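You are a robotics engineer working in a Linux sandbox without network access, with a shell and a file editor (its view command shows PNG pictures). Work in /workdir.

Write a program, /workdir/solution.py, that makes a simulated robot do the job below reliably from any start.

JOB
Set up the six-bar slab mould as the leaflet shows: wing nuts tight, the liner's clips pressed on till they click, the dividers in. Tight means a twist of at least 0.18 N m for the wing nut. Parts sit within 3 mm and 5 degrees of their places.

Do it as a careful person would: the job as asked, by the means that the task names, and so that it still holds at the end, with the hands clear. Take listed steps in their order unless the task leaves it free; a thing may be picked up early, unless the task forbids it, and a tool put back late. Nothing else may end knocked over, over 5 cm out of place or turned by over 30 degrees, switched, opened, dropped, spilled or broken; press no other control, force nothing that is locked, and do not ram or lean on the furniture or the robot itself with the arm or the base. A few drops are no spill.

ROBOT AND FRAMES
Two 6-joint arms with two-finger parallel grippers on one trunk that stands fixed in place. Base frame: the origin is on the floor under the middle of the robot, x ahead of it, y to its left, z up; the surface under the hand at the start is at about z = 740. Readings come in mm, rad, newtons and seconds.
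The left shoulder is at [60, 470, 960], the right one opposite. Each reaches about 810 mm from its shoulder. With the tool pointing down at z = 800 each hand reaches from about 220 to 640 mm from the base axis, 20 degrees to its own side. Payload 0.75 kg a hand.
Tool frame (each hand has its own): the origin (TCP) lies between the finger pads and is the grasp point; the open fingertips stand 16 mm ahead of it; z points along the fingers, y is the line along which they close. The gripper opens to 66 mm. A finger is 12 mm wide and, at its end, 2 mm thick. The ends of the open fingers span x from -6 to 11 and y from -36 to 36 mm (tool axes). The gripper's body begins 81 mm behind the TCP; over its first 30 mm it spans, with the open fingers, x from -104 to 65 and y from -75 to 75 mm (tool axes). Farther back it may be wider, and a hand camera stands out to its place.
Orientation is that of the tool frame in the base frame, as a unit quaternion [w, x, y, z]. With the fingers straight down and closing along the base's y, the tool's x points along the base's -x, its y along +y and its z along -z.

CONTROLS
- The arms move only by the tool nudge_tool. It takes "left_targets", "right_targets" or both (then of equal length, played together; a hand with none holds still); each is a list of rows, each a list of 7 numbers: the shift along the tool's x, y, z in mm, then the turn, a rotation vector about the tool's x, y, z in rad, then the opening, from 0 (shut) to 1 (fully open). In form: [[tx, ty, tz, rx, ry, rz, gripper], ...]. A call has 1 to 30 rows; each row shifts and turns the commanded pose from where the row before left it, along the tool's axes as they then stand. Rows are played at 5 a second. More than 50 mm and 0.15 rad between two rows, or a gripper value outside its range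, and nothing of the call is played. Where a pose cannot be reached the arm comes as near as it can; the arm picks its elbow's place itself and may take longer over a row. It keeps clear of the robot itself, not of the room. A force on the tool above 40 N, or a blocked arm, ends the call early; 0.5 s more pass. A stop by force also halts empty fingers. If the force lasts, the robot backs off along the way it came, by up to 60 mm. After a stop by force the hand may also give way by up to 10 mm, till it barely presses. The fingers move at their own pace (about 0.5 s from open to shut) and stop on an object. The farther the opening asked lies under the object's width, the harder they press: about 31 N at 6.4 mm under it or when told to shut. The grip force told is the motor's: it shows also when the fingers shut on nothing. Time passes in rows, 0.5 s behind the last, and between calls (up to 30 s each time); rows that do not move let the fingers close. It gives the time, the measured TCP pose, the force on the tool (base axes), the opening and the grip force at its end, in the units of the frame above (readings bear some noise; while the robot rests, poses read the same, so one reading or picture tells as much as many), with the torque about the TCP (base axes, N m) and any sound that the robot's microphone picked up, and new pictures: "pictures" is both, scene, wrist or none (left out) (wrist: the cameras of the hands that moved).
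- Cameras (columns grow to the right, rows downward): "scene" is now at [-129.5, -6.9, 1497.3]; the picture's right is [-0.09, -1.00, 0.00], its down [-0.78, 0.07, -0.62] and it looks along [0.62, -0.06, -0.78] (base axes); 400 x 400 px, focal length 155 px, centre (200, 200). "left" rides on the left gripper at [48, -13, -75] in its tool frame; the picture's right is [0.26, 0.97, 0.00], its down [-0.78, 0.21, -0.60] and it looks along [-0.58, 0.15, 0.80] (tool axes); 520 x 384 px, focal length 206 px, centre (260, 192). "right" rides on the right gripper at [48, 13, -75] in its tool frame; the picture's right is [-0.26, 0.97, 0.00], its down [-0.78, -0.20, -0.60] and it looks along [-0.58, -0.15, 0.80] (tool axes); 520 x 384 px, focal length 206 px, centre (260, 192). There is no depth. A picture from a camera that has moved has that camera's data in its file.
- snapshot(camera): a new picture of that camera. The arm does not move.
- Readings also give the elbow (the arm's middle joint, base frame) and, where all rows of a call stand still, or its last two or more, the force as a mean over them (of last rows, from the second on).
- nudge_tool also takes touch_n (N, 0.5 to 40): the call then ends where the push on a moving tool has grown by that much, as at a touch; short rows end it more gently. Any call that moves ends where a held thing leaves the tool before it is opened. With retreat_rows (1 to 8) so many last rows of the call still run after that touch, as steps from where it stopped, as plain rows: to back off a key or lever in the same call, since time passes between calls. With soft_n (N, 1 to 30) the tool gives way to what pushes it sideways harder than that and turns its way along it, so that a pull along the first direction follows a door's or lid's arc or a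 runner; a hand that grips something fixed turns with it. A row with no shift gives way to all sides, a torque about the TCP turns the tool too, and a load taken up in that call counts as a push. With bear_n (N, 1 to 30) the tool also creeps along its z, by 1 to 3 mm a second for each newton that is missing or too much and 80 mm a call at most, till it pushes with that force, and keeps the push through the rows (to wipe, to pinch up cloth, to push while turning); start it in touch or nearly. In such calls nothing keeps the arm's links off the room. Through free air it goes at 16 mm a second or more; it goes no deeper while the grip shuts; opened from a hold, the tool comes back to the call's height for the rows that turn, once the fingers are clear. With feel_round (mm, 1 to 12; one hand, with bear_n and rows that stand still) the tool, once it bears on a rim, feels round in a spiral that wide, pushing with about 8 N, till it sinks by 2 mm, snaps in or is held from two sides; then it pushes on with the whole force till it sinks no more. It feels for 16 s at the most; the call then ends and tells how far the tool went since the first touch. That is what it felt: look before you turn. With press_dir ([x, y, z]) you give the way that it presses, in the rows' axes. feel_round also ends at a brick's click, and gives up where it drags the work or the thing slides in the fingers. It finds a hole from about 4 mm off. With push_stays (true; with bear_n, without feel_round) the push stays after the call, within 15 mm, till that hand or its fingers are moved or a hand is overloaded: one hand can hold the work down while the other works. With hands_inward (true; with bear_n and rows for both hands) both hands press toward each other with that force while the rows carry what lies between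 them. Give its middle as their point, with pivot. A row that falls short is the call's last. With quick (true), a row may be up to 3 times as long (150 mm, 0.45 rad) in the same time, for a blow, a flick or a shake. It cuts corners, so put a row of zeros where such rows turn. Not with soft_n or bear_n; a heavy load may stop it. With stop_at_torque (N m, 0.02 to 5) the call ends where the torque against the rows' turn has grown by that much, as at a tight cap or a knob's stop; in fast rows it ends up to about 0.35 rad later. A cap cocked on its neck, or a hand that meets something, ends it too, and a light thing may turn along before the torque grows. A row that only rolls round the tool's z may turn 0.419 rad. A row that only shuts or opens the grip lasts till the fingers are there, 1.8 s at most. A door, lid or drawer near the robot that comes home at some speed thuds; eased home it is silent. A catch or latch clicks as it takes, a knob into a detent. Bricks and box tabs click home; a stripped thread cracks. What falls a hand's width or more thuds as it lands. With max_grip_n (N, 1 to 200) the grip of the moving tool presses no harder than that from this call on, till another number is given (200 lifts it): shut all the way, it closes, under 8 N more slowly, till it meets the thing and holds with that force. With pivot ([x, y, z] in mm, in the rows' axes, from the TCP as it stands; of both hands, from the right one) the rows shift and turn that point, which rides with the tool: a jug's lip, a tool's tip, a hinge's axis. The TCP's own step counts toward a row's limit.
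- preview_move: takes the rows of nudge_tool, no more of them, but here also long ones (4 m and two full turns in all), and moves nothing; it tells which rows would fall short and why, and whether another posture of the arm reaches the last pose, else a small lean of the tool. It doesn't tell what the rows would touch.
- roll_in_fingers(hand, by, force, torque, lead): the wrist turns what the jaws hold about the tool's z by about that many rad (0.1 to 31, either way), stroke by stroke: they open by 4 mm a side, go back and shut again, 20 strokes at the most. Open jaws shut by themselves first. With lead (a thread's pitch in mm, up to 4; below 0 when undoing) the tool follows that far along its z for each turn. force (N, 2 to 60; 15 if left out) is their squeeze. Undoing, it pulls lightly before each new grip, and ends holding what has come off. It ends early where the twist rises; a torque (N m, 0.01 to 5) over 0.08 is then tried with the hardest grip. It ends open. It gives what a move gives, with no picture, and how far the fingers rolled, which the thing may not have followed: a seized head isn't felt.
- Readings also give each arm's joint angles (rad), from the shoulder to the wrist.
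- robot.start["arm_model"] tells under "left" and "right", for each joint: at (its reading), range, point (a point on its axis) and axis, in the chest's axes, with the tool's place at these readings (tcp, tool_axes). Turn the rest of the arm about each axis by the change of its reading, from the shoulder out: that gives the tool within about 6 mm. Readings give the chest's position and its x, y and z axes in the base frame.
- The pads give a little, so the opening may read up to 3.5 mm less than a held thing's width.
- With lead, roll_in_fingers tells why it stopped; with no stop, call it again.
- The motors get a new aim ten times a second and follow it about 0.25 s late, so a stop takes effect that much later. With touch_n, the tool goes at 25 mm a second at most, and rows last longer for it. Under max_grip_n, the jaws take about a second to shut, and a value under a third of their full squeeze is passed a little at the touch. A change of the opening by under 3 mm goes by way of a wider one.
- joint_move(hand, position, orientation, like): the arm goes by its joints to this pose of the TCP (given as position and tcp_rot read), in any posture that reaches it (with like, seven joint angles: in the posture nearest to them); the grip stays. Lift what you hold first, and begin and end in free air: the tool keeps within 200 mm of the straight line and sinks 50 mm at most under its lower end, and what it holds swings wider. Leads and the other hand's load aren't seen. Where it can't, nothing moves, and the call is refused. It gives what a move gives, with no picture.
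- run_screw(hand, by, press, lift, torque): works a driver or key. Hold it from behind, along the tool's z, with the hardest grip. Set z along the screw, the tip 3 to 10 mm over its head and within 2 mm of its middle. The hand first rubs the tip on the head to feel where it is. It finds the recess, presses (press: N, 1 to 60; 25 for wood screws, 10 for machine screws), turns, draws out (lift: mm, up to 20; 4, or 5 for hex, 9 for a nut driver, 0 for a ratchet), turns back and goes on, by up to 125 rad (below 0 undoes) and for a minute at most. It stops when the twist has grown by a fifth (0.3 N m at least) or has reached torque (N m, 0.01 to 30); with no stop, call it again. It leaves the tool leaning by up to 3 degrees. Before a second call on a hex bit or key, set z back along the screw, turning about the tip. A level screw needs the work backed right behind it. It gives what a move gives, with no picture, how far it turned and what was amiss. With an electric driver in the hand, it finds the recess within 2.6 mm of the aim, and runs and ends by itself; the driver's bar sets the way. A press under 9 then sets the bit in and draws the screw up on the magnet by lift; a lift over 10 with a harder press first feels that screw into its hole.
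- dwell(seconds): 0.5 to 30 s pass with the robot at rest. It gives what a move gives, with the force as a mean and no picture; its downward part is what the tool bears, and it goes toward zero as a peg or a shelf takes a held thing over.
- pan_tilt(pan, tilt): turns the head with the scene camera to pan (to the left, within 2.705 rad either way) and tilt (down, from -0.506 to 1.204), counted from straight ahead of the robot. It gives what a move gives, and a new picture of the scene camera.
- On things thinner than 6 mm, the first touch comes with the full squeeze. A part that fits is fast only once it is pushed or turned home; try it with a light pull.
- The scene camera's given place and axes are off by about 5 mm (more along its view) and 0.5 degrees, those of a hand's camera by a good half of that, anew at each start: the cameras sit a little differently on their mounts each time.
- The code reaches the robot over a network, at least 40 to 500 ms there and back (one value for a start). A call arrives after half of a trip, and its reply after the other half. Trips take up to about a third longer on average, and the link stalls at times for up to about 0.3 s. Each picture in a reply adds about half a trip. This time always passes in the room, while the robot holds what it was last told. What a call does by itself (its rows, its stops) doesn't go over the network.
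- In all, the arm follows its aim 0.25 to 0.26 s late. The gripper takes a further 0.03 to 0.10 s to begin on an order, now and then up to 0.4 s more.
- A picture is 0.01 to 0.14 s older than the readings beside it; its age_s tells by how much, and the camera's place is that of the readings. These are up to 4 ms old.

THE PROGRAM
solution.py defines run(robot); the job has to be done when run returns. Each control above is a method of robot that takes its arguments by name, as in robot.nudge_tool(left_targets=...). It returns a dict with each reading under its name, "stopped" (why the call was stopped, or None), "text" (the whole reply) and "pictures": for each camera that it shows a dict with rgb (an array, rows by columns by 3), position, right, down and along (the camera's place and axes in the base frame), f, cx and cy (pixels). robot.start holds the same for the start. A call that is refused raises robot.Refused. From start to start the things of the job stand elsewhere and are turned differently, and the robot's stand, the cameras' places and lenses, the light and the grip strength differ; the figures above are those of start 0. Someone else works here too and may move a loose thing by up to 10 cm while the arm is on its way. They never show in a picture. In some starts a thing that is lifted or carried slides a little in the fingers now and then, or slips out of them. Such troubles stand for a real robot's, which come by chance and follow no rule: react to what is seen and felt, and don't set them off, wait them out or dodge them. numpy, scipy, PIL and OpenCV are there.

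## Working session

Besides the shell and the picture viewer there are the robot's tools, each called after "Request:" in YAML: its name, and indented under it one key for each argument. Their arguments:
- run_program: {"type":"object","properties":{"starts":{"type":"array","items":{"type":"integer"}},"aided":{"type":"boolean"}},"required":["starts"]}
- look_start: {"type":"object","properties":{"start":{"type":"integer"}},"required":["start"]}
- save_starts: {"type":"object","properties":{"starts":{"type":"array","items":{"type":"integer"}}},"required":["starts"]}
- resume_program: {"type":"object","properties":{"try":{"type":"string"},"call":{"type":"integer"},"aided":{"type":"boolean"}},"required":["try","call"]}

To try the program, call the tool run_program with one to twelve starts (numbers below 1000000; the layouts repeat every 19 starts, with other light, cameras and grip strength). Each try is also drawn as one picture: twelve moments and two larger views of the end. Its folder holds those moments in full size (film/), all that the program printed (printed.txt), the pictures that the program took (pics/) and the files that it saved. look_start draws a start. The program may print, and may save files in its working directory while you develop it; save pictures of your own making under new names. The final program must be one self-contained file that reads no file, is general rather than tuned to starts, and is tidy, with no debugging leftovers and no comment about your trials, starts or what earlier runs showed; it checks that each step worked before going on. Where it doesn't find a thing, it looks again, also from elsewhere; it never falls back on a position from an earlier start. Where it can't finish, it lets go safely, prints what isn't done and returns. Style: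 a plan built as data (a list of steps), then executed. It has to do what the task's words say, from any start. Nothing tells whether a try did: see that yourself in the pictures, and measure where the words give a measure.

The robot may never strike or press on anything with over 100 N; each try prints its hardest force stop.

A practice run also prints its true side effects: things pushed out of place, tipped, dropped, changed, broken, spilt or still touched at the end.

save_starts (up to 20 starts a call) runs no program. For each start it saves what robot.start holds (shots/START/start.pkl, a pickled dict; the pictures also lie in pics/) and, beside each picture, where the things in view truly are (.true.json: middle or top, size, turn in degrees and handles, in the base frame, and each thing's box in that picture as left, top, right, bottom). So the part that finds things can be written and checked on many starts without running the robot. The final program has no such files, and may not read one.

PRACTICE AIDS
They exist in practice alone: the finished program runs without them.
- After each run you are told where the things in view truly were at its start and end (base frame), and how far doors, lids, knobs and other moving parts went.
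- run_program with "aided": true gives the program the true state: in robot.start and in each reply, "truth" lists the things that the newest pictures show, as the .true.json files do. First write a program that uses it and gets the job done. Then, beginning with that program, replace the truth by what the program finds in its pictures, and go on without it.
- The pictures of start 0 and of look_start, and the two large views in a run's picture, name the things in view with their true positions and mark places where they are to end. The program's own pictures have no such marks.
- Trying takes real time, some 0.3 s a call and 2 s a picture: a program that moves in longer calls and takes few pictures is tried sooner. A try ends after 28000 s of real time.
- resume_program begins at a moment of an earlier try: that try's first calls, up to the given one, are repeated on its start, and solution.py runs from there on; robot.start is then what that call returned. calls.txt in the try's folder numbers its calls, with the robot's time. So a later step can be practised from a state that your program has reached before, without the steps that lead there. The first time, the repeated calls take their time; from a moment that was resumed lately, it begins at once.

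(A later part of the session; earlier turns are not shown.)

View /workdir/runs/037_start15/pics/000_scene.png

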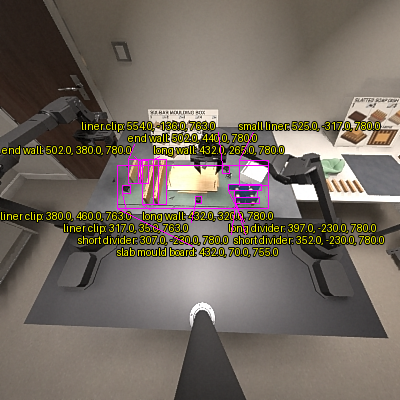

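```bash
cd /workdir; cat src/a_geometry.py src/b_shapes.py
```

```text
"""Set up the six-bar slab mould with two soft arms and their hand cameras.

All poses are 4x4 matrices in the frame of the green board: origin in the middle of its top, x away from the
robot, y to the left, z up, in mm. One Kalman filter holds the poses of the parts and the errors of both arms,
and every hand picture corrects it by the edges of the parts' models. PLAN, at the end, lists the work.
"""
from collections import Counter
from contextlib import suppress
from dataclasses import dataclass
from functools import lru_cache
from itertools import islice, product

import cv2
import numpy as np
from scipy import ndimage
from scipy.spatial import ConvexHull, cKDTree
from scipy.spatial.transform import Rotation


class Trouble(Exception):
    """A step did not work out."""


# ---------------------------------------------------------------- poses

X, Y, Z = np.eye(3)
DEGREE = np.pi / 180


def frame(rotation=None, origin=(0, 0, 0)):
    pose = np.eye(4)
    if rotation is not None:
        pose[:3, :3] = rotation
    pose[:3, 3] = origin
    return pose


def shift(x=0.0, y=0.0, z=0.0):
    return frame(None, (x, y, z))


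def turn(axis, angle):
    """Rotation about axis 0, 1 or 2; an array of angles gives an array of poses."""
    angle = np.asarray(angle, float)
    pose = np.broadcast_to(np.eye(4), angle.shape + (4, 4)).copy()
    i, j = (axis + 1) % 3, (axis + 2) % 3
    pose[..., i, i] = pose[..., j, j] = np.cos(angle)
    pose[..., j, i] = np.sin(angle)
    pose[..., i, j] = -np.sin(angle)
    return pose


def inverse(pose):
    return np.linalg.inv(pose)


def apply(pose, points):
    return np.asarray(points, float) @ np.swapaxes(pose[..., :3, :3], -1, -2) + (
        pose[:3, 3] if pose.ndim == 2 else pose[..., None, :3, 3])


def from_vector(step):
    return frame(Rotation.from_rotvec(step[3:]).as_matrix(), step[:3])


def to_vector(pose):
    return np.r_[pose[:3, 3], Rotation.from_matrix(pose[:3, :3]).as_rotvec()]


def adjoint(pose):
    """Carries a small motion (shift, turn) from the axes of a pose to the outer ones."""
    rotation, result = pose[:3, :3], np.zeros((6, 6))
    result[:3, :3] = result[3:, 3:] = rotation
    result[:3, 3:] = np.cross(pose[:3, 3], rotation.T).T
    return result


def norm(vectors):
    return np.linalg.norm(vectors, axis=-1)


def unit(vectors):
    return vectors / (norm(vectors)[..., None] + 1e-12)


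def heading(pose):
    return np.arctan2(pose[1, 0], pose[0, 0])


def spread(shift_mm, turn_degrees):
    """Covariance of a pose from standard deviations, each one number or three."""
    return np.diag(np.r_[np.ones(3) * shift_mm, np.ones(3) * turn_degrees * DEGREE] ** 2)


def settled(pose, floor):
    """The upright pose nearest to this one, standing at the floor's height."""
    return shift(pose[0, 3], pose[1, 3], floor) @ turn(2, heading(pose))


# ---------------------------------------------------------------- models of the things

# Tones of each material (see `tones`) on a face that looks up and on an upright one, and how much its hue varies.
COLOURS = {
    'room': ((4.3, 0.1, -0.2), (4.3, 0.1, -0.2), 0.6), 'table': ((4.9, 0, 0), (4.0, 0, -0.1), 0.12),
    'green': ((4.95, -0.23, -0.23), (3.9, 0.1, -0.5), 0.15), 'base': ((5.5, 0.08, -0.4), (3.9, 0.7, -1.2), 0.3),
    'wood': ((5.15, 0.5, -0.7), (4.35, 0.7, -1.2), 0.33), 'batten': ((5.3, 0.4, -0.65), (4.0, 0.45, -0.85), 0.3),
    'white': ((5.5, 0.05, -0.07), (5.05, 0.07, -0.16), 0.15), 'blue': ((5.2, -0.85, 0.6), (4.2, -0.5, 0.5), 0.35),
    'steel': ((5.1, 0.05, -0.1), (4.5, 0.1, -0.2), 0.5), 'hole': ((3.7, 0.7, -1.0), (3.7, 0.7, -1.0), 0.8),
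    'black': ((4.4, 0.05, -0.05), (3.7, -0.08, -0.2), 0.22)}
MATERIALS = list(COLOURS)
MAX_FACES = 14


class Solid:
    """A convex piece of one material."""

    def __init__(self, points, material):
        self.points, self.material = np.array(points, float), MATERIALS.index(material)
        self.hull = ConvexHull(self.points)
        _, first = np.unique(np.round(self.hull.equations, 4), axis=0, return_index=True)
        planes = self.hull.equations[first]
        self.planes = np.resize(planes, (MAX_FACES, 4))
        on_plane = (np.abs(self.points @ planes[:, :3].T + planes[:, 3]) < 1e-3).astype(int)
        self.edges = self.points[np.argwhere(np.triu(on_plane @ on_plane.T >= 2, 1))]
        self.corners = np.array(list(product(*zip(self.points.min(0), self.points.max(0)))))

    def skin(self, step):
        """Points all over the surface, about `step` apart."""
        found = []
        for a, b, c in self.points[self.hull.simplices]:
            count = int(2 * max(norm(b - a), norm(c - a), norm(c - b)) / step) + 1
            i, j = np.triu_indices(count + 1)
            found.append(a + np.outer(i, b - a) / count + np.outer(count - j, c - a) / count)
        found = np.vstack(found)
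        _, first = np.unique(np.floor(found / step), axis=0, return_index=True)
        return np.vstack([self.points, found[first]])


def block(xs, ys, zs, material):
    return Solid(list(product(xs, ys, zs)), material)


def taper(low, high, material):
    """The solid between two rectangles, each given as (xs, ys, z)."""
    return Solid([(x, y, z) for xs, ys, z in (low, high) for x in xs for y in ys], material)


def rod(x, y, radius, zs, material):
    angles = np.arange(12) * np.pi / 6
    return Solid([(x + radius * np.cos(a), y + radius * np.sin(a), z) for a in angles for z in zs], material)


class Shape:
    """Solids that move as one, with points along their edges."""

    def __init__(self, solids, step=1.0):
        self.solids = solids
        self.planes = np.array([solid.planes for solid in solids])
        self.corners = np.array([solid.corners for solid in solids])
        self.materials = np.array([solid.material for solid in solids])
        self.points = np.vstack([solid.points for solid in solids])
        self.low, self.high = self.points.min(0), self.points.max(0)
        self.centre, self.radius = (self.low + self.high) / 2, norm(self.high - self.low) / 2
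        dots, steps = [], []
        for start, end in np.vstack([solid.edges for solid in solids]):
            count = int(round(norm(end - start) / step))
            dots += [start + np.outer(np.arange(count) + 0.5, end - start) / max(count, 1)]
            steps += [np.tile((end - start) / max(count, 1), (count, 1))]
        self.dots, self.steps = np.vstack(dots), np.vstack(steps)

    @lru_cache(maxsize=None)
    def skin(self, step):
        return np.vstack([solid.skin(step) for solid in self.solids])


def depth_outside(shape, points):
    """Roughly how far each point lies outside a shape; negative inside."""
    return (points @ np.swapaxes(shape.planes[..., :3], 1, 2) + shape.planes[:, None, :, 3]).max(2).min(0)


BOTH = (1, -1)
TABLE = -9.4
BASE_X, BASE_TOP, WALL_TOP, STUD_TOP = 40.0, 14.0, 76.0, 84.0
STUD_X, STUD_Y, GROOVE_Y, LINER_FLOOR = 74.0, 128.0, 101.5, 4.0


def board_shape():
    """The table, the board, the battens round the base and the rack of the dividers."""
    solids = [block((-150, 150), (-425, 425), (TABLE, -0.6), 'green'),
              block((-204, 612), (-600, 600), (TABLE - 30, TABLE), 'table')]
    for s in BOTH:
        solids += [block((BASE_X + s * 96, BASE_X + s * 106), (-87, 87), (0, 7), 'batten'),
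                   block((BASE_X - 57.5, BASE_X + 57.5), (s * 146, s * 156), (0, 7), 'batten')]
        solids += [block(xs, (-308 + s * 40, -292 + s * 40), (0, 20), 'batten')
                   for xs in ((-140, -127), (-123, -82), (-78, -37), (-33, -20))]
    return Shape(solids, 2.0)


def base_shape(x0=0.0):
    studs = [rod(x0 + x * STUD_X, y * STUD_Y, 2.8, (BASE_TOP, STUD_TOP), 'steel') for x, y in product(BOTH, BOTH)]
    return Shape([block((x0 - 95, x0 + 95), (-145, 145), (2, BASE_TOP), 'base')] + studs)


def long_wall_shape():
    """Its grooves are on the +y side."""
    solids = [block((-145, 145), (-9, 3), (0, 62), 'wood'),
              block((7 - GROOVE_Y, GROOVE_Y - 7), (3, 9), (0, 62), 'wood')]
    for s in BOTH:
        solids += [block((s * (GROOVE_Y + 7), s * 145), (3, 9), (0, 62), 'wood'),
                   rod(s * STUD_Y, 0, 3.6, (-0.05, 62.05), 'hole')]
    return Shape(solids)


def liner_shape():
    solids = [block((-94, 94), (-64, 64), (0, LINER_FLOOR), 'white')]
    for s in BOTH:
        solids += [block((-94, 94), (s * 60, s * 64), (0, 62), 'white'),
                   block((s * 90, s * 94), (-64, 64), (0, 62), 'white')]
        solids += [block((s * 85, s * 90), (k * 2.1, k * 4.1), (LINER_FLOOR, 44), 'white') for k in BOTH]
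    return Shape(solids)


def divider_shape(half_length, slots, back):
    """A plate whose slots, at the given places along it, leave only the heights `back`."""
    ends = [-half_length] + [x + s * 2.6 for x in slots for s in (-1, 1)] + [half_length]
    solids = [block(ends[i:i + 2], (-1.5, 1.5), (0, 56), 'blue') for i in range(0, len(ends), 2)]
    return Shape(solids + [block((-half_length, half_length), (-1.5, 1.5), back, 'blue')])


def clip_shape():
    solids = [block((-15.5, 15.5), (-13.4, 13.4), (18, 29), 'black')]
    for s in BOTH:
        leg = ((-16, 16), (s * 12.5, s * 13.9), 6)
        solids += [taper(leg, leg[:2] + (18,), 'black'), taper(((-16, 16), (s * 13.9, s * 15.3), 0), leg, 'black')]
    return Shape(solids)


def nut_shape():
    outline = ((6, 2), (12, 4.2), (17.5, 12.5), (14.6, 17.5), (11.6, 18), (9.1, 17.8), (6, 9))
    wings = [Solid([(s * x, y, z) for x, z in outline for y in (-1.3, 1.3)], 'steel') for s in BOTH]
    return Shape([rod(0, 0, 6.3, (0, 9), 'steel'), rod(0, 0, 3.1, (8, 9.05), 'hole')] + wings)


@lru_cache(maxsize=None)
def hand_shape(opening, side):
    """Fingers, gripper body, camera and wrist in the tool's axes; the camera is turned to one side."""
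    solids = []
    for s in BOTH:
        tip, knuckle, root, foot = (
            (xs, (s * (opening / 2 + inner), s * (opening / 2 + outer)), z) for xs, inner, outer, z in (
                ((-5, 6), 0, 2.5, 16), ((-17, 19.5), 3, 23, -38), ((-24, 28), 5, 26, -58), ((-24, 24), 0, 26, -81)))
        solids += [taper(tip, knuckle, 'black'), taper(knuckle, root, 'black'), taper(root, foot, 'black')]
    camera = apply(turn(2, -0.26 * side), list(product((28, 63), (-20, 20), (-111, -72))))
    solids += [block((-30, 30), (-75, 75), (-111, -81), 'black'), Solid(camera, 'black'),
               block((-104, -30), (-24, 24), (-122, -81), 'black'), block((-36, 36), (-36, 36), (-235, -111), 'black')]
    return Shape(solids, 50.0)


HALF_TURN = turn(2, np.pi)


@dataclass(frozen=True, eq=False)
class Kind:
    name: str
    shape: Shape
    mass: float = 0.0
    twins: tuple = (np.eye(4), HALF_TURN)  # the poses in which it looks the same
    lying: tuple = ()  # the turns (axis, degrees) at which it can lie other than upright

    @property
    def small(self):
        return self.shape.radius < 40

    def resting(self, rotation):
        """The pose in which it is turned so and rests on the origin."""
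        points = apply(rotation, self.shape.points)
        return shift(*-(points.min(0) + points.max(0))[:2] / 2, -points[:, 2].min()) @ rotation

    def rests(self):
        """The poses in which it stands or lies on the origin."""
        return [self.resting(turn(axis, angle * DEGREE)) for axis, angle in ((0, 0),) + self.lying]


def upended(height):
    return shift(z=height) @ turn(1, np.pi)


BOARD = Kind('board', board_shape())
BASE = Kind('base', base_shape())
EMPTY_NEST = Kind('board with the base', Shape(BOARD.shape.solids + base_shape(BASE_X).solids))
LONG_WALL = Kind('long wall', long_wall_shape(), 0.19, (np.eye(4), upended(62)), ((0, 90), (0, -90)))
END_WALL = Kind('end wall', Shape([block((-70.5, 70.5), (-6, 6), (0, 62), 'wood')]), 0.06,
                (np.eye(4), HALF_TURN, upended(62), upended(62) @ HALF_TURN), ((0, 90),))
NUT = Kind('wing nut', nut_shape(), 0.01, lying=((0, 104), (1, 35)))
LINER = Kind('liner', liner_shape(), 0.2)
CLIP = Kind('clip', clip_shape(), 0.01, lying=((0, 90), (1, 90), (0, 180)))
LONG_DIVIDER = Kind('long divider', divider_shape(89, (-30, 30), (0, 27)), 0.03, lying=((0, 90),))
SHORT_DIVIDER = Kind('short divider', divider_shape(59, (0,), (29, 56)), 0.02, lying=((0, 90),))
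```

```bash
cd /workdir; cat src/c_vision.py src/d_arm.py
```

```text
# ---------------------------------------------------------------- pictures and edges

RANDOM = np.random.default_rng(0)
TOP_TONES, SIDE_TONES, HUE_SPREAD = (np.array(column, np.float32) for column in zip(*COLOURS.values()))
ROOM, STEEL, GREEN = (MATERIALS.index(name) for name in ('room', 'steel', 'green'))


def tones(rgb):
    """Brightness, redness and blueness, on a scale that a change of light only shifts."""
    red, green, blue = np.moveaxis(np.log(np.asarray(rgb, np.float32) + 12), -1, 0)
    return np.stack([(red + green + blue) / 3, 2.5 * (red - green), 2.5 * (blue - green)], -1)


def lookup(image, pixels, outside=None):
    border = dict(borderMode=cv2.BORDER_REPLICATE) if outside is None else dict(borderValue=outside)
    return cv2.remap(image, np.ascontiguousarray(pixels, np.float32), None, cv2.INTER_LINEAR, **border)


class View:
    """A picture with the pose of its camera; `hidden` marks the pixels that show the robot."""

    def __init__(self, picture, camera):
        self.camera, self.focal = camera, picture['f']
        self.middle = np.array([picture['cx'], picture['cy']]) - 0.5
        self.rgb = cv2.GaussianBlur(picture['rgb'].astype(np.float32), (0, 0), 0.6)
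        self.light = cv2.GaussianBlur((picture['rgb'].astype(np.float32) / 255) ** 2.2, (0, 0), 0.6)
        self.tones = tones(self.rgb)
        self.size = np.array(self.rgb.shape[1::-1])
        self.hidden = np.zeros(self.rgb.shape[:2], np.float32)

    def pixels(self, local):
        return local[..., :2] / np.maximum(local[..., 2:], 1.0) * self.focal + self.middle

    def project(self, points):
        return self.pixels(apply(inverse(self.camera), points))

    def green_tint(self, things):
        """The camera's colour cast, from how the green board shows."""
        pixels = np.argwhere(self.hidden[::8, ::8] == 0) * 8
        material = cast(self.camera, things, (pixels[:, ::-1] - self.middle) / self.focal)[2]
        hues = (self.tones[tuple(pixels[material == GREEN].T)] - TOP_TONES[GREEN]) * (0, 1, 1)
        hues = hues[norm(hues) < 0.35]
        return np.median(hues, 0) if len(hues) else np.zeros(3)

    def outline(self, clouds, grow=0):
        """The pixels within the outlines of convex clouds of points."""
        mask = np.zeros(self.hidden.shape, np.uint8)
        for cloud in clouds:
            local = apply(inverse(self.camera), cloud)
            ahead, behind = local[local[:, 2] >= 4], local[local[:, 2] < 4]
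            if len(ahead):
                share = (ahead[:, None, 2:] - 4) / (ahead[:, None, 2:] - behind[:, 2:])
                cut = (ahead[:, None] + share * (behind - ahead[:, None])).reshape(-1, 3)
                cv2.fillConvexPoly(mask, cv2.convexHull(np.rint(self.pixels(np.vstack([ahead, cut]))).astype(np.int32)), 1)
        return (cv2.dilate if grow > 0 else cv2.erode)(mask, np.ones((2 * abs(grow) + 1,) * 2)) > 0

    def hide(self, clouds):
        """Hides what is dark or grey within the outlines of these clouds."""
        level = self.rgb.max(2)
        dark = (level < 75) & self.outline(clouds, 5)
        sheen = (level < 130) & (self.rgb.min(2) > 0.88 * level) & self.outline(clouds)
        hidden = cv2.morphologyEx((dark | sheen).astype(np.uint8), cv2.MORPH_CLOSE, np.ones((5, 5)))
        self.hidden = cv2.dilate(hidden, np.ones((5, 5))).astype(np.float32)


def cast(camera, things, slopes):
    """Follows rays (x/z, y/z in the camera) into things, given as (shape, pose).

    Returns for each ray the depth, the thing's number, its material and the normal of the face that it hits."""
    planes, corners = [], []
    for shape, pose in things:
        local = inverse(pose) @ camera
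        planes.append(shape.planes @ local)
        corners.append(apply(inverse(local), shape.corners))
    planes, corners = np.vstack(planes), np.vstack(corners)
    owner = np.concatenate([np.full(len(shape.solids), i) for i, (shape, _) in enumerate(things)])
    materials = np.concatenate([shape.materials for shape, _ in things])
    flat = corners[..., :2] / np.maximum(corners[..., 2:], 1e-3)
    low, high = flat.min(1), flat.max(1)
    near = np.flatnonzero((corners[..., 2].max(1) > 0) & (low < slopes.max(0)).all(1) & (high > slopes.min(0)).all(1))
    ray, solid = np.nonzero(((slopes[:, None] > low[near]) & (slopes[:, None] < high[near])).all(2))
    solid = near[solid]
    faces = planes[solid]
    rate = faces[..., 0] * slopes[ray, :1] + faces[..., 1] * slopes[ray, 1:] + faces[..., 2]
    reach = -faces[..., 3] / np.where(np.abs(rate) < 1e-12, 1e-12, rate)
    entry = np.where(rate < 0, reach, -np.inf)
    face, entry = entry.argmax(1), entry.max(1)
    hits = np.flatnonzero((entry > 1) & (entry < np.where(rate >= 0, reach, np.inf).min(1)))
    hits = hits[np.argsort(-entry[hits])]
    depth, thing = np.full(len(slopes), 1e6), np.full(len(slopes), -1)
    material, normal = np.zeros(len(slopes), int), np.zeros((len(slopes), 3))
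    depth[ray[hits]], thing[ray[hits]] = entry[hits], owner[solid[hits]]
    material[ray[hits]], normal[ray[hits]] = materials[solid[hits]], faces[hits, face[hits], :3] @ camera[:3, :3].T
    return depth, thing, material, normal


class Edges:
    """Points on the visible edges of one shape in one view, and what should show on either side of them."""

    def __init__(self, view, shape, pose, others):
        self.view = view
        local = inverse(view.camera) @ pose
        points = apply(local, shape.dots)
        pixels = view.pixels(points)
        keep = np.flatnonzero((points[:, 2] > 15) & (pixels > 2).all(1) & (pixels < view.size - 3).all(1))
        along = 10 * (view.pixels(points[keep] + 0.1 * shape.steps[keep] @ local[:3, :3].T) - pixels[keep])
        gap = np.clip(norm(along).sum() / 900, 2.0, 6.0)
        spaced = np.diff(np.floor(np.cumsum(norm(along)) / gap + 0.5), prepend=0) > 0
        keep, across = keep[spaced], unit(along[spaced])[:, ::-1] * (-1, 1)
        self.count = 0
        if len(keep) < 6:
            return
        sides = np.vstack([pixels[keep] + offset * across for offset in (0.05, -0.05, 1.6, -1.6)])
        depth, thing, material, normal = (
            found.reshape(4, len(keep), *found.shape[1:])
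            for found in cast(view.camera, [(shape, pose)] + others, (sides - view.middle) / view.focal))
        own = points[keep, 2]
        slack = 0.4 + 0.004 * own
        visible = (depth[:2].min(0) > own - slack) & ((thing[:2] == 0) & (np.abs(depth[:2] - own) < 4 * slack)).any(0)
        visible &= ((material[0] != material[1]) | ((normal[0] * normal[1]).sum(1) < 0.8)
                    | (np.abs(depth[0] - depth[1]) > 4 * slack))
        keep, material, up = keep[visible], material[:, visible], np.clip(normal[:, visible, 2:], 0, 1)
        self.count, self.pixels, self.across = len(keep), pixels[keep], across[visible]
        expected = TOP_TONES[material] * up + SIDE_TONES[material] * (1 - up)
        self.expected, self.hue_spread = expected[2:], HUE_SPREAD[material[2:]]
        self.any_colour = np.isin(material[2:], (ROOM, STEEL)).any(0)
        points = points[keep]
        pull = self.across * view.focal / points[:, 2:]
        pull = np.c_[pull, -(pull * points[:, :2]).sum(1) / points[:, 2]] @ local[:3, :3]
        self.jacobian = np.c_[pull, np.cross(shape.dots[keep], pull)]

    def search(self, reach):
        """Looks across each edge, in half pixels: how well a step in colour fits there, and its exact offset."""
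        offsets = np.arange(-reach - 3, reach + 3.01, 0.5)
        line = self.pixels[:, None] + self.across[:, None] * offsets[:, None]
        along = self.across[:, None, ::-1] * (1.2, -1.2)
        tone, light = (sum(lookup(image, line + k * along) for k in (-1, 0, 1)) / 3
                     for image in (self.view.tones, self.view.light))
        step, sharpness = tone[:, 9:-3] - tone[:, 3:-9], norm(light[:, 7:-5] - light[:, 5:-7])
        contrast = self.expected[0] - self.expected[1]
        agreement = (unit(step) * unit(contrast)[:, None]).sum(2)
        agreement[self.any_colour | (norm(contrast) < 0.25)] = 0.8
        score = np.clip((agreement - 0.2) / 0.5, 0, 1) * norm(step) ** 2 / (norm(step) ** 2 + 0.12 ** 2)
        for side, expected, width in zip((tone[:, 10:-2], tone[:, 2:-10]), self.expected, self.hue_spread):
            width = width + 0.12 * norm(contrast[:, 1:])
            score *= 0.15 + 0.85 * np.exp(-0.125 * (norm(side[..., 1:] - expected[:, None, 1:]) / width[:, None]) ** 4)
        before, here, after = sharpness[:, :-2], sharpness[:, 1:-1], sharpness[:, 2:]
        peak = np.pad((here > before) & (here >= after), ((0, 0), (1, 1)))
        fine = np.pad(0.25 * (before - after) / np.minimum(before - 2 * here + after, -1e-9), ((0, 0), (1, 1)))
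        hidden = lookup(self.view.hidden, line[:, 6:-6]) > 0.1
        return score * peak * ~hidden, offsets[6:-6] + np.clip(fine, -0.25, 0.25), hidden


@dataclass
class Fit:
    """A shape laid on pictures: its pose, what they tell about it, and the share of its edges that was found."""
    pose: np.ndarray
    information: np.ndarray
    count: int
    share: float


def rough_step(score, hidden, jacobian, prior, mean, doubt):
    """Draws poses and breeds the best ones: finds the right edges where many lie within `doubt` pixels."""
    middle, weight = score.shape[1] // 2, inverse(prior)
    seen = jacobian.T @ jacobian / len(jacobian)
    rows = np.arange(len(score))[::len(score) // 250 + 1]
    steps, brood, width = np.zeros((1, 6)), 700, doubt
    for sigma in np.geomspace(max(doubt / 3, 0.9), 0.8, 4):
        scatter = np.linalg.cholesky(inverse(weight * doubt / width / 1.5 + seen / (2 * width) ** 2))
        steps = np.vstack([steps, np.repeat(steps, brood, 0) + RANDOM.standard_normal((len(steps) * brood, 6)) @ scatter.T])
        near = ndimage.gaussian_filter1d(score[rows], 2 * sigma, axis=1, mode='constant') * 5 * sigma
        table = np.log(0.25 + np.where(hidden[rows], 0.3, np.minimum(near, 1)))
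        table[:, [0, -1]] = np.log(0.3)
        columns = np.clip(np.rint(2 * steps @ jacobian[rows].T) + middle, 0, 2 * middle).astype(int)
        merit = 0.3 * table[np.arange(len(rows)), columns].sum(1) - 0.5 * ((steps - mean) @ weight * (steps - mean)).sum(1)
        steps, brood, width = steps[np.argsort(-merit)[:20]], 25, 0.15 * sigma
    return steps[0]


def fit_shape(views, shape, believed, prior, others, start=None):
    """Moves a shape, within the prior covariance of its believed pose, until its edges lie on those of the views."""
    pose, weight, fit, doubt = believed if start is None else start, inverse(prior), None, None
    for _ in range(4):
        edges = [found for found in (Edges(view, shape, pose, others) for view in views) if found.count]
        if sum(found.count for found in edges) < 8:
            return None
        jacobian = np.vstack([found.jacobian for found in edges])
        doubt = doubt or np.sqrt(np.percentile((jacobian @ prior * jacobian).sum(1), 80))
        reach = int(np.clip(3.5 * doubt + 1, 3, 36))
        score, offset, hidden = map(np.vstack, zip(*(found.search(reach) for found in edges)))
        mean = to_vector(inverse(pose) @ believed)
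        step = rough_step(score, hidden, jacobian, prior, mean, doubt) if doubt > 1 else np.zeros(6)
        for sigma in (1.3, 1.0, 0.8, 0.6, 0.6):
            miss = offset - (jacobian @ step)[:, None]
            near = score * np.exp(-0.5 * (miss / sigma) ** 2)
            found = near.sum(1)
            trust = found / (found + 0.15) / (3 * sigma ** 2)
            information = jacobian.T @ (jacobian * trust[:, None])
            pull = jacobian.T @ (trust * (near * miss).sum(1) / (found + 1e-9))
            step = step + np.linalg.solve(information + weight, pull + weight @ (mean - step))
        moved = jacobian @ step
        shown = ~hidden[np.arange(len(moved)), np.clip(np.rint(2 * moved) + 2 * reach, 0, 4 * reach).astype(int)]
        pose = pose @ from_vector(step)
        fit = Fit(pose, information, int(shown.sum()), float(np.minimum(found[shown] * 2, 1).sum() / max(shown.sum(), 1)))
        doubt = min(0.35 * np.abs(moved).max(), 0.6 * doubt)
        if np.abs(moved).max() < 2.5:
            break
    return fit


def best_fit(views, shape, believed, prior, others, tries):
    """The best of several fits that begin at different poses."""
    starts = [None] + [believed @ from_vector(step) for step in RANDOM.multivariate_normal(np.zeros(6), prior, tries - 1)]
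    fits = [fit_shape(views, shape, believed, prior, others, start) for start in starts]
    return max(filter(None, fits), key=lambda fit: fit.share * fit.count / (fit.count + 15), default=None)


# ---------------------------------------------------------------- one arm

FULL_OPENING = 66.0
UPPER_ARM, FOREARM, HAND_LENGTH = np.hypot(60, 300), 300.0, 200.0
JOINT_RANGE = np.array([[-1.2, 2.2], [-1.7, 1.21], [0.1, 2.9], [-2.9, 2.9], [-1.75, 2.0], [-2.98, 2.98]])
SAG = np.array([0, 2.65, 2.0, 19, 7, 0]) * 1e-3  # rad for each N m of weight
FRICTION = np.array([6, 4.5, 3, 1, 1, 3]) * 1e-3  # rad that a joint trails its command
FRICTION_BY_LOAD = np.array([0, 1, 1, 0, 0, 0]) * 1e-3
LEVER = np.array([500, 500, 400, 120, 200, 80])  # roughly how far the hand moves for one rad of each joint
FOREARM_SKIN = rod(0, 0, 42, (0, FOREARM), 'black').skin(20)


def read_pose(reply, name):
    return frame(Rotation.from_quat(np.roll(reply[name + '_tcp_rot'], -1)).as_matrix(), reply[name + '_position'])


def read_camera(picture):
    axes = np.column_stack([picture[axis] for axis in ('right', 'down', 'along')])
    return frame(Rotation.from_matrix(axes).as_matrix(), picture['position'])


class Arm:
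    """Kinematics of an arm, with what has been learnt about its errors."""

    def __init__(self, name, side, reply, board):
        self.name, self.side = name, side
        self.shoulder = shift(60, 470 * side, 960)
        self.base = inverse(board) @ self.shoulder
        self.offsets, self.wobble = np.zeros(6), np.zeros(6)
        self.held, self.grasp, self.hold, self.grip = None, None, 0.0, FULL_OPENING
        self.sightings, self.tints = 0, []
        self.read(reply)
        self.mount = inverse(self.shoulder @ self.links(self.joints)[6]) @ read_camera(reply['pictures'][name])
        self.aim = None  # the joint angles of the commanded pose, while they are known

    def links(self, joints):
        """Frames of the six joints and of the tool, from the shoulder."""
        pose, frames = np.eye(4), []
        for i, link in enumerate((0, 0, (60, 0, 300), (0, 0, FOREARM), 0, 0)):
            angle = joints[..., i]
            pose = pose @ frame(None, link) @ (turn(1, angle) if i in (1, 2, 4) else turn(2, -self.side * angle))
            frames.append(pose)
        return frames + [pose @ shift(z=HAND_LENGTH)]

    def axes(self, frames):
        """A point on each joint's axis, and its direction."""
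        return (np.array([pose[:3, 3] for pose in frames[:6]]),
                np.array([pose[:3, 1] if i in (1, 2, 4) else -self.side * pose[:3, 2] for i, pose in enumerate(frames[:6])]))

    def read(self, reply):
        """Takes the joint angles from a reply, refined by its finer reading of the tool's place."""
        joints = np.delete(reply[self.name + '_joint angles'], 2)
        frames = self.links(joints)
        origins, axes = self.axes(frames)
        jacobian = np.cross(axes, frames[6][:3, 3] - origins).T
        miss = reply[self.name + '_position'] - apply(self.shoulder, frames[6][:3, 3])
        self.joints = joints + jacobian.T @ np.linalg.solve(jacobian @ jacobian.T + 300 ** 2 * np.eye(3), miss)
        self.opening = reply[self.name + '_grip_width']
        self.twist = reply[self.name + '_ft_torque'] @ frames[6][:3, 2]

    def tool(self, joints=None):
        joints = self.joints if joints is None else joints
        return self.base @ self.links(joints + self.offsets)[6] @ from_vector(self.wobble)

    def camera(self):
        return self.tool() @ self.mount

    def solve(self, poses, near=None):
        """Joint angles for tool poses, and how awkward they are: infinitely so out of reach."""
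        poses = inverse(self.base) @ poses @ inverse(from_vector(self.wobble))
        wrist = poses[..., :3, 3] - HAND_LENGTH * poses[..., :3, 2]
        distance, bend = norm(wrist), np.arctan2(60, 300)
        yaw = np.arctan2(wrist[..., 1], wrist[..., 0])
        shoulder = np.arctan2(norm(wrist[..., :2]), wrist[..., 2]) - bend - np.arccos(
            np.clip((UPPER_ARM ** 2 + distance ** 2 - FOREARM ** 2) / (2 * UPPER_ARM * distance), -1, 1))
        elbow = bend + np.arccos(np.clip((distance ** 2 - UPPER_ARM ** 2 - FOREARM ** 2) / (2 * UPPER_ARM * FOREARM), -1, 1))
        rest = inverse(turn(2, yaw) @ turn(1, shoulder + elbow)) @ poses
        choices = np.stack([np.stack([
            -self.side * yaw, shoulder, elbow, -self.side * np.arctan2(s * rest[..., 1, 2], s * rest[..., 0, 2]),
            s * np.arccos(np.clip(rest[..., 2, 2], -1, 1)),
            -self.side * np.arctan2(s * rest[..., 2, 1], -s * rest[..., 2, 0])], -1) for s in BOTH]) - self.offsets
        room = np.minimum(choices - JOINT_RANGE[:, 0], JOINT_RANGE[:, 1] - choices).min(-1)
        cost = (np.maximum(distance - 570, 0) / 20) ** 2 + 3 * np.exp(-(choices[..., 4] / 0.25) ** 2)
        cost = cost + 0.15 * choices[..., 3] ** 2 + 1.5 * (choices[..., 4] < 0) + np.exp(-np.maximum(room, 0) / 0.1)
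        cost = np.where((room > 0) & (distance < 603), cost, np.inf)
        flipped = np.argmin(cost if near is None else norm((choices - near)[..., :5]), axis=0) == 1
        return np.where(flipped[..., None], choices[1], choices[0]), np.where(flipped, cost[1], cost[0])

    def weight(self, joints, push=0.0):
        """Torque about each joint, in N m, of gravity and of pushing down with so many newtons."""
        frames = self.links(joints)
        point = apply(self.held.place, self.held.kind.shape.centre) if self.held else (0, 0, 16)
        masses = [(1, 0.8, (42, 0, 210)), (2, 0.75, (0, 0, 195)), (6, 0.9, (-8, 0, -110)),
                  (6, (self.held.kind.mass if self.held else 0.0) - push / 9.81, point)]
        origins, axes = self.axes(frames)
        return sum((np.cross(apply(frames[link], centre) - origins, -9.81e-3 * mass * Z) * axes).sum(1)
                   * (np.arange(6) <= link) for link, mass, centre in masses)

    def command(self, joints, before, push=0.0):
        """The command that brings the soft joints from `before` to `joints`."""
        weight = self.weight(joints, push)
        way = np.clip((joints - before) * LEVER / 0.3, -1, 1)
        return joints - SAG * weight + way * (FRICTION + FRICTION_BY_LOAD * np.abs(weight))

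    def shape(self, opening=None):
        return hand_shape(round(self.opening if opening is None else opening), self.side)

    def cloud(self, joints, step=12, opening=None):
        """Points on the hand, on what it holds and on the forearm."""
        points = self.shape(opening).skin(step)
        if self.held:
            points = np.vstack([points, apply(self.held.place, self.held.kind.shape.skin(step))])
        frames = self.links(joints + self.offsets)
        return np.concatenate([apply(self.base @ frames[6], points), apply(self.base @ frames[2], FOREARM_SKIN)], -2)
```

```bash
cd /workdir; cat src/e_world.py src/f_moves.py
```

```text
# ---------------------------------------------------------------- what is known about the scene

ARM_STATES, MAX_PARTS = 24, 18
WOBBLE = spread(0.4, 0.14)  # the part of an arm's error that changes with its posture


class Part:
    """A thing on the table or in a hand; `place` is its pose on the board or in the holder's tool,
    `goal` its pose on the base, and `slack` the covariance of a jump that it may make at any time."""

    def __init__(self, kind, place, slot):
        self.kind, self.place, self.slot = kind, place, slot
        self.holder, self.goal, self.slack = None, None, None
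        self.inspected, self.seated, self.misses, self.sightings = False, False, 0, 0

    @property
    def pose(self):
        return self.holder.tool() @ self.place if self.holder else self.place

    @property
    def middle(self):
        return apply(self.pose, self.kind.shape.centre)


class World:
    """The Kalman filter. For each arm it has six states each for the joints' offsets, the shoulder's pose,
    the camera's mount and the wobble; for each part it has six."""

    def __init__(self, reply, board):
        self.arms = [Arm('left', 1, reply, board), Arm('right', -1, reply, board)]
        self.board, self.parts = Part(BOARD, np.eye(4), None), []
        self.surveyed, self.missing = False, []
        self.covariance = np.eye(2 * ARM_STATES + 6 * MAX_PARTS)
        self.common = np.zeros((len(self.covariance), 6))  # how a motion of the board shows in the states
        for i, arm in enumerate(self.arms):
            arm.slot = i * ARM_STATES
            for k, block_ in enumerate((np.diag((np.array([1, 1, 1, 1.3, 1.3, 4]) * DEGREE) ** 2), spread(2.5, 0.3),
                                        spread((2, 2, 4), 0.35), WOBBLE)):
                self.forget(arm.slot + 6 * k, block_)
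            self.common[arm.slot + 6:arm.slot + 12] = adjoint(inverse(arm.base))
        self.covariance += self.common @ spread((14, 10, 2), (0.1, 0.1, 0.9)) @ self.common.T

    def forget(self, slot, covariance):
        states = slice(slot, slot + 6)
        self.covariance[states] = self.covariance[:, states] = 0
        self.covariance[states, states] = covariance

    def add(self, kind, pose, covariance):
        taken = {part.slot for part in self.parts}
        slot = next(slot for slot in range(2 * ARM_STATES, len(self.covariance), 6) if slot not in taken)
        self.parts.append(Part(kind, pose, slot))
        self.forget(slot, covariance)
        return self.parts[-1]

    def put(self, part, pose, covariance, holder=None):
        """Sets a part's pose anew, on the table or in a hand."""
        if part.holder:
            part.holder.held = None
        part.holder, part.place = holder, inverse(holder.tool()) @ pose if holder else pose
        part.misses, part.slack = 0, None
        if holder:
            holder.held, holder.hold = part, holder.opening
        self.forget(part.slot, covariance)

    def lose(self, part):
        """Forgets a part; it has to be looked for near where it was last."""
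        self.put(part, part.pose, np.eye(6))
        self.parts.remove(part)
        self.missing.append(part)
        part.seated = False

    def loosen(self, part, covariance):
        self.covariance[part.slot:part.slot + 6, part.slot:part.slot + 6] += covariance

    def jolt(self):
        """Allows for the loose board, and the mould between its battens, having been pushed a little."""
        mould = np.zeros(self.common.shape)
        for part in self.parts:
            mould[part.slot:part.slot + 6] = part.seated * adjoint(inverse(part.pose))
        for motion, size in ((self.common, 1.0), (mould, 0.5)):
            self.covariance += motion @ spread((size, size, 0), (0, 0, size / 10)) @ motion.T

    def other(self, arm):
        return self.arms[arm is self.arms[0]]

    def things(self, without=()):
        return [(part.kind.shape, part.pose) for part in [self.board] + self.parts if part not in without]

    def read(self, reply):
        for arm in self.arms:
            before = arm.joints
            arm.read(reply)
            kept = np.exp(-norm((arm.joints - before) * LEVER) / 150)
            states = slice(arm.slot + 18, arm.slot + 24)
            arm.wobble = arm.wobble * kept
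            self.covariance[states] *= kept
            self.covariance[:, states] *= kept
            self.covariance[states, states] += (1 - kept ** 2) * WOBBLE

    def tool_motion(self, arm):
        """How the states move the tool, in the board's axes."""
        result = np.zeros((6, len(self.covariance)))
        origins, axes = arm.axes([arm.base @ link for link in arm.links(arm.joints + arm.offsets)])
        result[:, arm.slot:arm.slot + 6] = np.c_[np.cross(origins, axes), axes].T
        result[:, arm.slot + 6:arm.slot + 12] = adjoint(arm.base)
        result[:, arm.slot + 18:arm.slot + 24] = adjoint(arm.tool())
        return result

    def part_motion(self, part):
        result = self.tool_motion(part.holder) if part.holder else np.zeros((6, len(self.covariance)))
        if part.slot:
            result[:, part.slot:part.slot + 6] = adjoint(part.pose)
        return result

    def seen_motion(self, part, arm):
        """How the states move a part against an arm's camera, in the part's axes."""
        camera = self.tool_motion(arm)
        camera[:, arm.slot + 12:arm.slot + 18] = adjoint(arm.camera())
        return adjoint(inverse(part.pose)) @ (self.part_motion(part) - camera)

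    def doubt(self, part):
        """How far, in mm, the rim of a part may lie from where it is believed to be."""
        if not part.slot:
            return 0.0
        variances = np.diag(self.covariance)[part.slot:part.slot + 6]
        return np.sqrt(variances[:3].sum() + variances[3:].sum() * part.kind.shape.radius ** 2 / 2)

    def correct(self, link, information, pull):
        """Kalman update by a measurement of `link @ states`, given in information form."""
        cross = self.covariance @ link.T
        gain = cross @ inverse(np.eye(len(link)) + information @ link @ cross)
        change = gain @ pull
        self.covariance -= gain @ information @ cross.T
        self.covariance = (self.covariance + self.covariance.T) / 2
        for arm in self.arms:
            offsets, base, mount, wobble = change[arm.slot:arm.slot + ARM_STATES].reshape(4, 6)
            arm.offsets, arm.wobble = arm.offsets + offsets, arm.wobble + wobble
            arm.base, arm.mount = arm.base @ from_vector(base), arm.mount @ from_vector(mount)
        for part in self.parts:
            part.place = part.place @ from_vector(change[part.slot:part.slot + 6])

    def view(self, arm, picture):
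        view = View(picture, arm.camera())
        other = self.other(arm)
        view.hide([apply(arm.tool(), solid.points) for solid in arm.shape().solids[:6]]
                  + [apply(other.tool(), solid.points) for solid in other.shape().solids]
                  + [other.cloud(other.joints)[-len(FOREARM_SKIN)::3]])
        if len(arm.tints) < 5:
            arm.tints.append(view.green_tint(self.things()))
        view.tones -= np.median(arm.tints, 0)
        return view

    def measure(self, arm, view, part, others, tries=1):
        """Fits one part to a view and learns from it."""
        shape, pose = part.kind.shape, part.pose
        link = self.seen_motion(part, arm)
        floor = spread(0.15, 0.15 / shape.radius / DEGREE)
        prior = link @ self.covariance @ link.T + floor
        fit = best_fit([view], shape, pose, prior, others, tries)
        for growth, enough, needed in ((1, 0.8, 0.62), (9, 0.55, 0.74)):
            if part.slack is not None and fit and fit.count >= 12 and fit.share < enough:
                wide = best_fit([view], shape, pose, prior + growth * part.slack, others, 6)
                if wide and wide.share * wide.count > 1.15 * fit.share * fit.count and wide.share > max(needed, fit.share + 0.1):
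                    note('jump', arm.name, part.kind.name, fit.share * 100, fit.count, wide.share * 100, wide.count, to_vector(inverse(pose) @ wide.pose))
                    self.loosen(part, growth * part.slack)
                    fit, prior = wide, prior + growth * part.slack
        if fit is None or fit.count < 12:
            return None
        if fit.share < 0.5:
            part.misses += fit.count > 25
            return fit
        part.misses, part.sightings, arm.sightings = 0, part.sightings + 1, arm.sightings + 1
        damping = inverse(np.eye(6) + fit.information @ floor)
        pull = (fit.information + inverse(prior)) @ to_vector(inverse(pose) @ fit.pose)
        self.correct(link, damping @ fit.information, damping @ pull)
        view.camera = arm.camera()
        return fit

    def absorb(self, arm, picture):
        """Learns from a hand's picture, from the best known part to the least known one."""
        view = self.view(arm, picture)
        if not arm.sightings:
            self.measure(arm, view, Part(EMPTY_NEST, np.eye(4), None), [], tries=6)
        for part in sorted([self.board] + self.parts, key=self.doubt):
            self.measure(arm, view, part, self.things([part]))
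        return view


def leaflet_height(x, y):
    """The room that the leaflet takes up, which leans behind the board."""
    return np.clip((x - 180) * 2.2 - 3 * np.maximum(np.abs(y - 10) - 235, 0), TABLE, 270)


class Terrain:
    """Height map of all that stands on the table, the leaflet and the robot's deck, grown by three margins."""
    CELL, CORNER, CELLS = 2.0, np.array([-500.0, -760.0]), (560, 760)
    MARGINS = ((1, 0.0), (2, 3.0), (5, 10.0))  # cells sideways, mm upward

    def __init__(self, world, without=()):
        heights = np.full(self.CELLS, TABLE, np.float32)
        solids = [apply(part.pose, solid.points) for part in [world.board] + world.parts
                  if not part.holder and part not in without for solid in part.kind.shape.solids]
        for points in sorted(solids, key=lambda points: points[:, 2].max()):
            cells = np.rint((points[:, 1::-1] - self.CORNER[::-1]) / self.CELL * 8).astype(np.int32)
            cv2.fillConvexPoly(heights, cv2.convexHull(cells), float(points[:, 2].max()), shift=3)
        x, y = (self.CORNER[i] + self.CELL * np.arange(self.CELLS[i]) for i in (0, 1))
        deck = np.where(x[:, None] < world.arms[0].base[0, 3] + 130, 95, TABLE if world.surveyed else 100)
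        heights = np.maximum(heights, np.maximum(leaflet_height(x[:, None], y), deck).astype(np.float32))
        self.maps = np.array([cv2.dilate(heights, cv2.getStructuringElement(cv2.MORPH_ELLIPSE, (2 * cells + 1,) * 2)) + up
                              for cells, up in self.MARGINS])

    def clearance(self, points, margin):
        """Height of the lowest point over the terrain; `margin` may differ from point to point."""
        cells = np.clip(np.rint((points[..., :2] - self.CORNER) / self.CELL), 0, np.array(self.CELLS) - 1).astype(int)
        return (points[..., 2] - self.maps[margin, cells[..., 0], cells[..., 1]]).min(-1)

    def hand_clearance(self, arm, tools, opening, margin):
        """The same for a hand at work: its fingers may come closer than its body, and their tips closer still."""
        points = arm.shape(opening).skin(5)
        return self.clearance(apply(tools, points), np.minimum((points[:, 2] < -15) * 1 + (points[:, 2] < -55), margin))


# ---------------------------------------------------------------- moving the arms and looking

SIGHT = turn(1, -0.3)  # the direction in the tool's axes in which a hand's camera sees past the fingers
REST = np.array([0.1, -0.35, 1.75, 0, 1.35, 0])


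def grid(*values):
    return [axis.ravel() for axis in np.meshgrid(*values, indexing='ij')]


def effort(change):
    """The size of a change of joint angles, as mm of travel."""
    return np.maximum(norm(change * LEVER), 250 * norm(change[..., 3:]))


def along(stops, top_speed, least_speed):
    """Joint angles along a polyline, in steps that grow to top_speed and shrink again toward its end."""
    marks = np.r_[0, np.cumsum(effort(np.diff(stops, axis=0)) + 1e-6)]
    places = [0.0]
    while places[-1] < marks[-1]:
        places.append(places[-1] + np.clip(min(30 + places[-1], 0.55 * (marks[-1] - places[-1])), least_speed, top_speed))
    places = np.array(places[1:]) * marks[-1] / places[-1]
    return np.column_stack([np.interp(places, marks, joint) for joint in np.transpose(stops)])


class Mover:
    """Moves the arms clear of things and of each other, and keeps the world up to date."""

    def __init__(self, robot, world):
        self.robot, self.world, self.clicks = robot, world, 0

    def take_in(self, mover, reply):
        """Reads the reply to an arm's move, and notices what has left a hand."""
        self.world.read(reply)
        self.clicks += 'click' in reply['text']
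        if reply['stopped']:
            mover.aim = None
        for arm in self.world.arms:
            part = arm.held
            if part and arm.opening < 0.5 * arm.hold:
                self.world.lose(part)
                raise Trouble('the %s slipped out of the fingers' % part.kind.name)

    def sync(self, arm, joints):
        """Goes to joint angles by an absolute move, after which the commanded pose is known."""
        aim = arm.command(joints, arm.joints)
        pose = arm.shoulder @ arm.links(aim)[6]
        try:
            reply = self.robot.joint_move(
                hand=arm.name, position=pose[:3, 3].tolist(), like=np.insert(aim, 2, 0).tolist(),
                orientation=np.roll(Rotation.from_matrix(pose[:3, :3]).as_quat(), 1).tolist())
        except self.robot.Refused as refusal:
            note('refused', str(refusal), arm.joints, joints, self.world.other(arm).joints)
            raise Trouble('the %s arm refuses a move: %s' % (arm.name, refusal))
        arm.aim = aim
        self.take_in(arm, reply)
        if reply['stopped']:
            raise Trouble('the %s arm was stopped: %s' % (arm.name, reply['stopped']))

    def rows(self, arm, aim, grip):
        """Rows of nudge_tool that take the commanded pose to new joint angles."""
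        count = 1
        while True:
            poses = arm.links(np.linspace(arm.aim, aim, count + 1))[6]
            steps = np.array([to_vector(step) for step in inverse(poses[:-1]) @ poses[1:]])
            if norm(steps[:, :3]).max() < 145 and norm(steps[:, 3:]).max() < 0.44:
                arm.aim = aim
                return [step.tolist() + [grip / FULL_OPENING] for step in steps]
            count += 1

    def play(self, arm, path, grip=None, push=0.0, look=False, rest=0, **options):
        """Runs through joint angles, a row for each; `grip` is the opening and `push` a downward force,
        each one number for all rows or one for each. Returns the view if it looks, else the reply."""
        if arm.aim is None:
            self.sync(arm, arm.joints)
        rows, before = [], arm.joints
        for joints, opening, force in zip(path, np.broadcast_to(arm.grip if grip is None else grip, len(path)),
                                          np.broadcast_to(push, len(path))):
            arm.grip = float(np.clip(opening, 0, FULL_OPENING))
            rows += self.rows(arm, arm.aim if joints is None else arm.command(joints, before, force), arm.grip)
            before = before if joints is None else joints
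        rows += [[0.0] * 6 + [arm.grip / FULL_OPENING]] * max(rest, int(look))
        if (norm(np.array(rows)[:, :6].reshape(-1, 2, 3)) > (49, 0.148)).any():
            options['quick'] = True
        for first in range(0, len(rows), 30):
            pictures = dict(pictures='wrist') if look and first + 30 >= len(rows) else {}
            reply = self.robot.nudge_tool(**{arm.name + '_targets': rows[first:first + 30]}, **pictures, **options)
            self.take_in(arm, reply)
            if reply['stopped']:
                raise Trouble('the %s arm was stopped: %s' % (arm.name, reply['stopped']))
            if 'out of reach' in reply['text']:
                arm.aim = None
                raise Trouble('the %s arm cannot reach a pose' % arm.name)
        return self.world.absorb(arm, reply['pictures'][arm.name]) if look else reply

    def roll(self, arm, angle, step, torque):
        """Rolls the wrist alone to a joint angle; tells whether it met this torque on the way."""
        change = angle - arm.aim[5]
        count = int(abs(change) / step) + 1
        rows = [[0, 0, 0, 0, 0, -arm.side * change / count, arm.grip / FULL_OPENING]] * count
        reply = self.robot.nudge_tool(**{arm.name + '_targets': rows}, stop_at_torque=torque)
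        arm.aim = np.r_[arm.aim[:5], angle]
        self.take_in(arm, reply)
        return bool(reply['stopped'])

    def look(self, arm):
        return self.world.absorb(arm, self.robot.snapshot(camera=arm.name)['pictures'][arm.name])

    def straight(self, arm, poses, step=20.0, joints=None):
        """Joint angles along straight lines through tool poses, from where the arm is or from `joints`."""
        joints = arm.joints if joints is None else joints
        start, path = arm.tool(joints), []
        for pose in poses:
            change = to_vector(inverse(start) @ pose)
            count = int(max(norm(change[:3]) / step, norm(change[3:]) / 0.12)) + 1
            for k in range(1, count + 1):
                before, joints = joints, arm.solve(start @ from_vector(change * k / count), joints)[0]
                if np.abs(joints - before).max() > 1:
                    raise Trouble('the %s wrist cannot follow a straight line' % arm.name)
                path.append(np.clip(joints, JOINT_RANGE[:, 0] - 0.05, JOINT_RANGE[:, 1] + 0.05))
            start = pose
        return path

    def apart(self, cloud, tree, margin):
        """Whether each cloud of points stays a margin away from the points of a tree."""
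        return np.isinf(tree.query(cloud, distance_upper_bound=margin)[0]).all(-1)

    def route(self, arm, goal, avoid_other=True):
        """The stops of a free path to joint angles: direct, or with the arm raised from the shoulder on the way."""
        terrain, other = Terrain(self.world), self.world.other(arm)
        tree = cKDTree(other.cloud(other.joints))
        up = -np.eye(6)[1]
        lifts = sorted(product((0, 0.1, 0.22, 0.4, 0.6), repeat=2), key=sum)
        for (margin, gap), (first, last) in product(((2, 40), (1, 18)), lifts):
            stops = [arm.joints] + [arm.joints + first * up] * (first > 0) + [goal + last * up] * (last > 0) + [goal]
            clouds = arm.cloud(along(stops, 14, 14), 8)
            ends = np.minimum(np.arange(len(clouds)), np.arange(len(clouds))[::-1]) < 2
            if (terrain.clearance(clouds, np.where(ends, 0, margin)[:, None]) > 0).all() and (
                    not avoid_other or self.apart(clouds[~ends, ::3], tree, gap).all()
                    and self.apart(clouds[ends, ::3], tree, 10).all()):
                return stops
        return None

    def follow(self, arm, stops, grip=None, look=False):
        """Goes along a route. Rows cannot steer through a straight wrist, so that stretch goes by the joints."""
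        path = along(stops, 50 if arm.held else 80, 18)
        straight = np.flatnonzero(np.abs(path[:, 4]) < 0.25)
        if len(straight) or abs(arm.joints[4]) < 0.25:
            first, last = (straight[0], straight[-1]) if len(straight) else (0, -1)
            if first > 1:
                self.play(arm, path[:first])
            last = min(last + 1, len(path) - 1)
            for index in range(last, first - 1, -4)[::-1]:
                self.sync(arm, path[index])
            path = path[min(last + 1, len(path) - 1):]
        view = self.play(arm, path, grip, look=look)
        if np.abs(arm.joints - stops[-1]).max() > 0.1:
            arm.aim = None
            raise Trouble('the %s arm did not get where it was sent' % arm.name)
        return view

    def park(self, arm):
        stops = self.route(arm, REST)
        if stops is None:
            raise Trouble('the %s arm finds no way back' % arm.name)
        self.follow(arm, stops)

    def travel(self, arm, goal, **options):
        """Goes to joint angles by a free route; the other arm makes way if it must."""
        stops = self.route(arm, goal)
        if stops is None and self.route(arm, goal, avoid_other=False):
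            self.park(self.world.other(arm))
            stops = self.route(arm, goal)
        if stops is None:
            raise Trouble('the %s arm finds no free way' % arm.name)
        return self.follow(arm, stops, **options)

    def viewpoints(self, arm, target, distances):
        """Postures in which the camera faces a point, with their cost and the direction from the point to it."""
        azimuth, slant, roll, distance = grid(np.arange(0, 360, 30) * DEGREE, np.array([8, 25, 40, 55, 68]) * DEGREE,
                                              np.arange(0, 360, 30) * DEGREE, distances)
        rays = frame(None, target) @ turn(2, azimuth) @ turn(1, np.pi + slant) @ turn(2, roll)
        rays[:, :3, 3] -= rays[:, :3, 2] * distance[:, None]
        joints, cost = arm.solve(rays @ inverse(frame(SIGHT[:3, :3], arm.mount[:3, 3])))
        cost = cost + norm((joints - arm.joints) * LEVER) / 300 + 1.5 * (joints[:, 4] < 0.25)
        within = np.isfinite(cost)
        return joints[within], cost[within], -rays[within, :3, 2]

    def survey(self, arm, spots, distances=(230, 280)):
        """Pictures of spots on the table from above, each in a new posture of the wrist."""
        views, postures = [], []
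        for spot in spots:
            joints, cost, directions = self.viewpoints(arm, (*spot, 0), distances)
            cost += 10 * (1 - directions[:, 2])
            for posture in postures:
                cost += 1.5 * np.exp(-norm(joints[:, 3:] - posture[3:]) ** 2)
            postures.append(self.first_free(arm, joints, cost))
            views.append(self.travel(arm, postures[-1], grip=FULL_OPENING, look=True))
        return views

    def first_free(self, arm, joints, cost):
        terrain = Terrain(self.world)
        for index in np.argsort(cost)[:300]:
            if terrain.clearance(arm.cloud(joints[index], 8, FULL_OPENING), 2) > 8:
                return joints[index]
        raise Trouble('the %s hand finds no place to look from' % arm.name)
```

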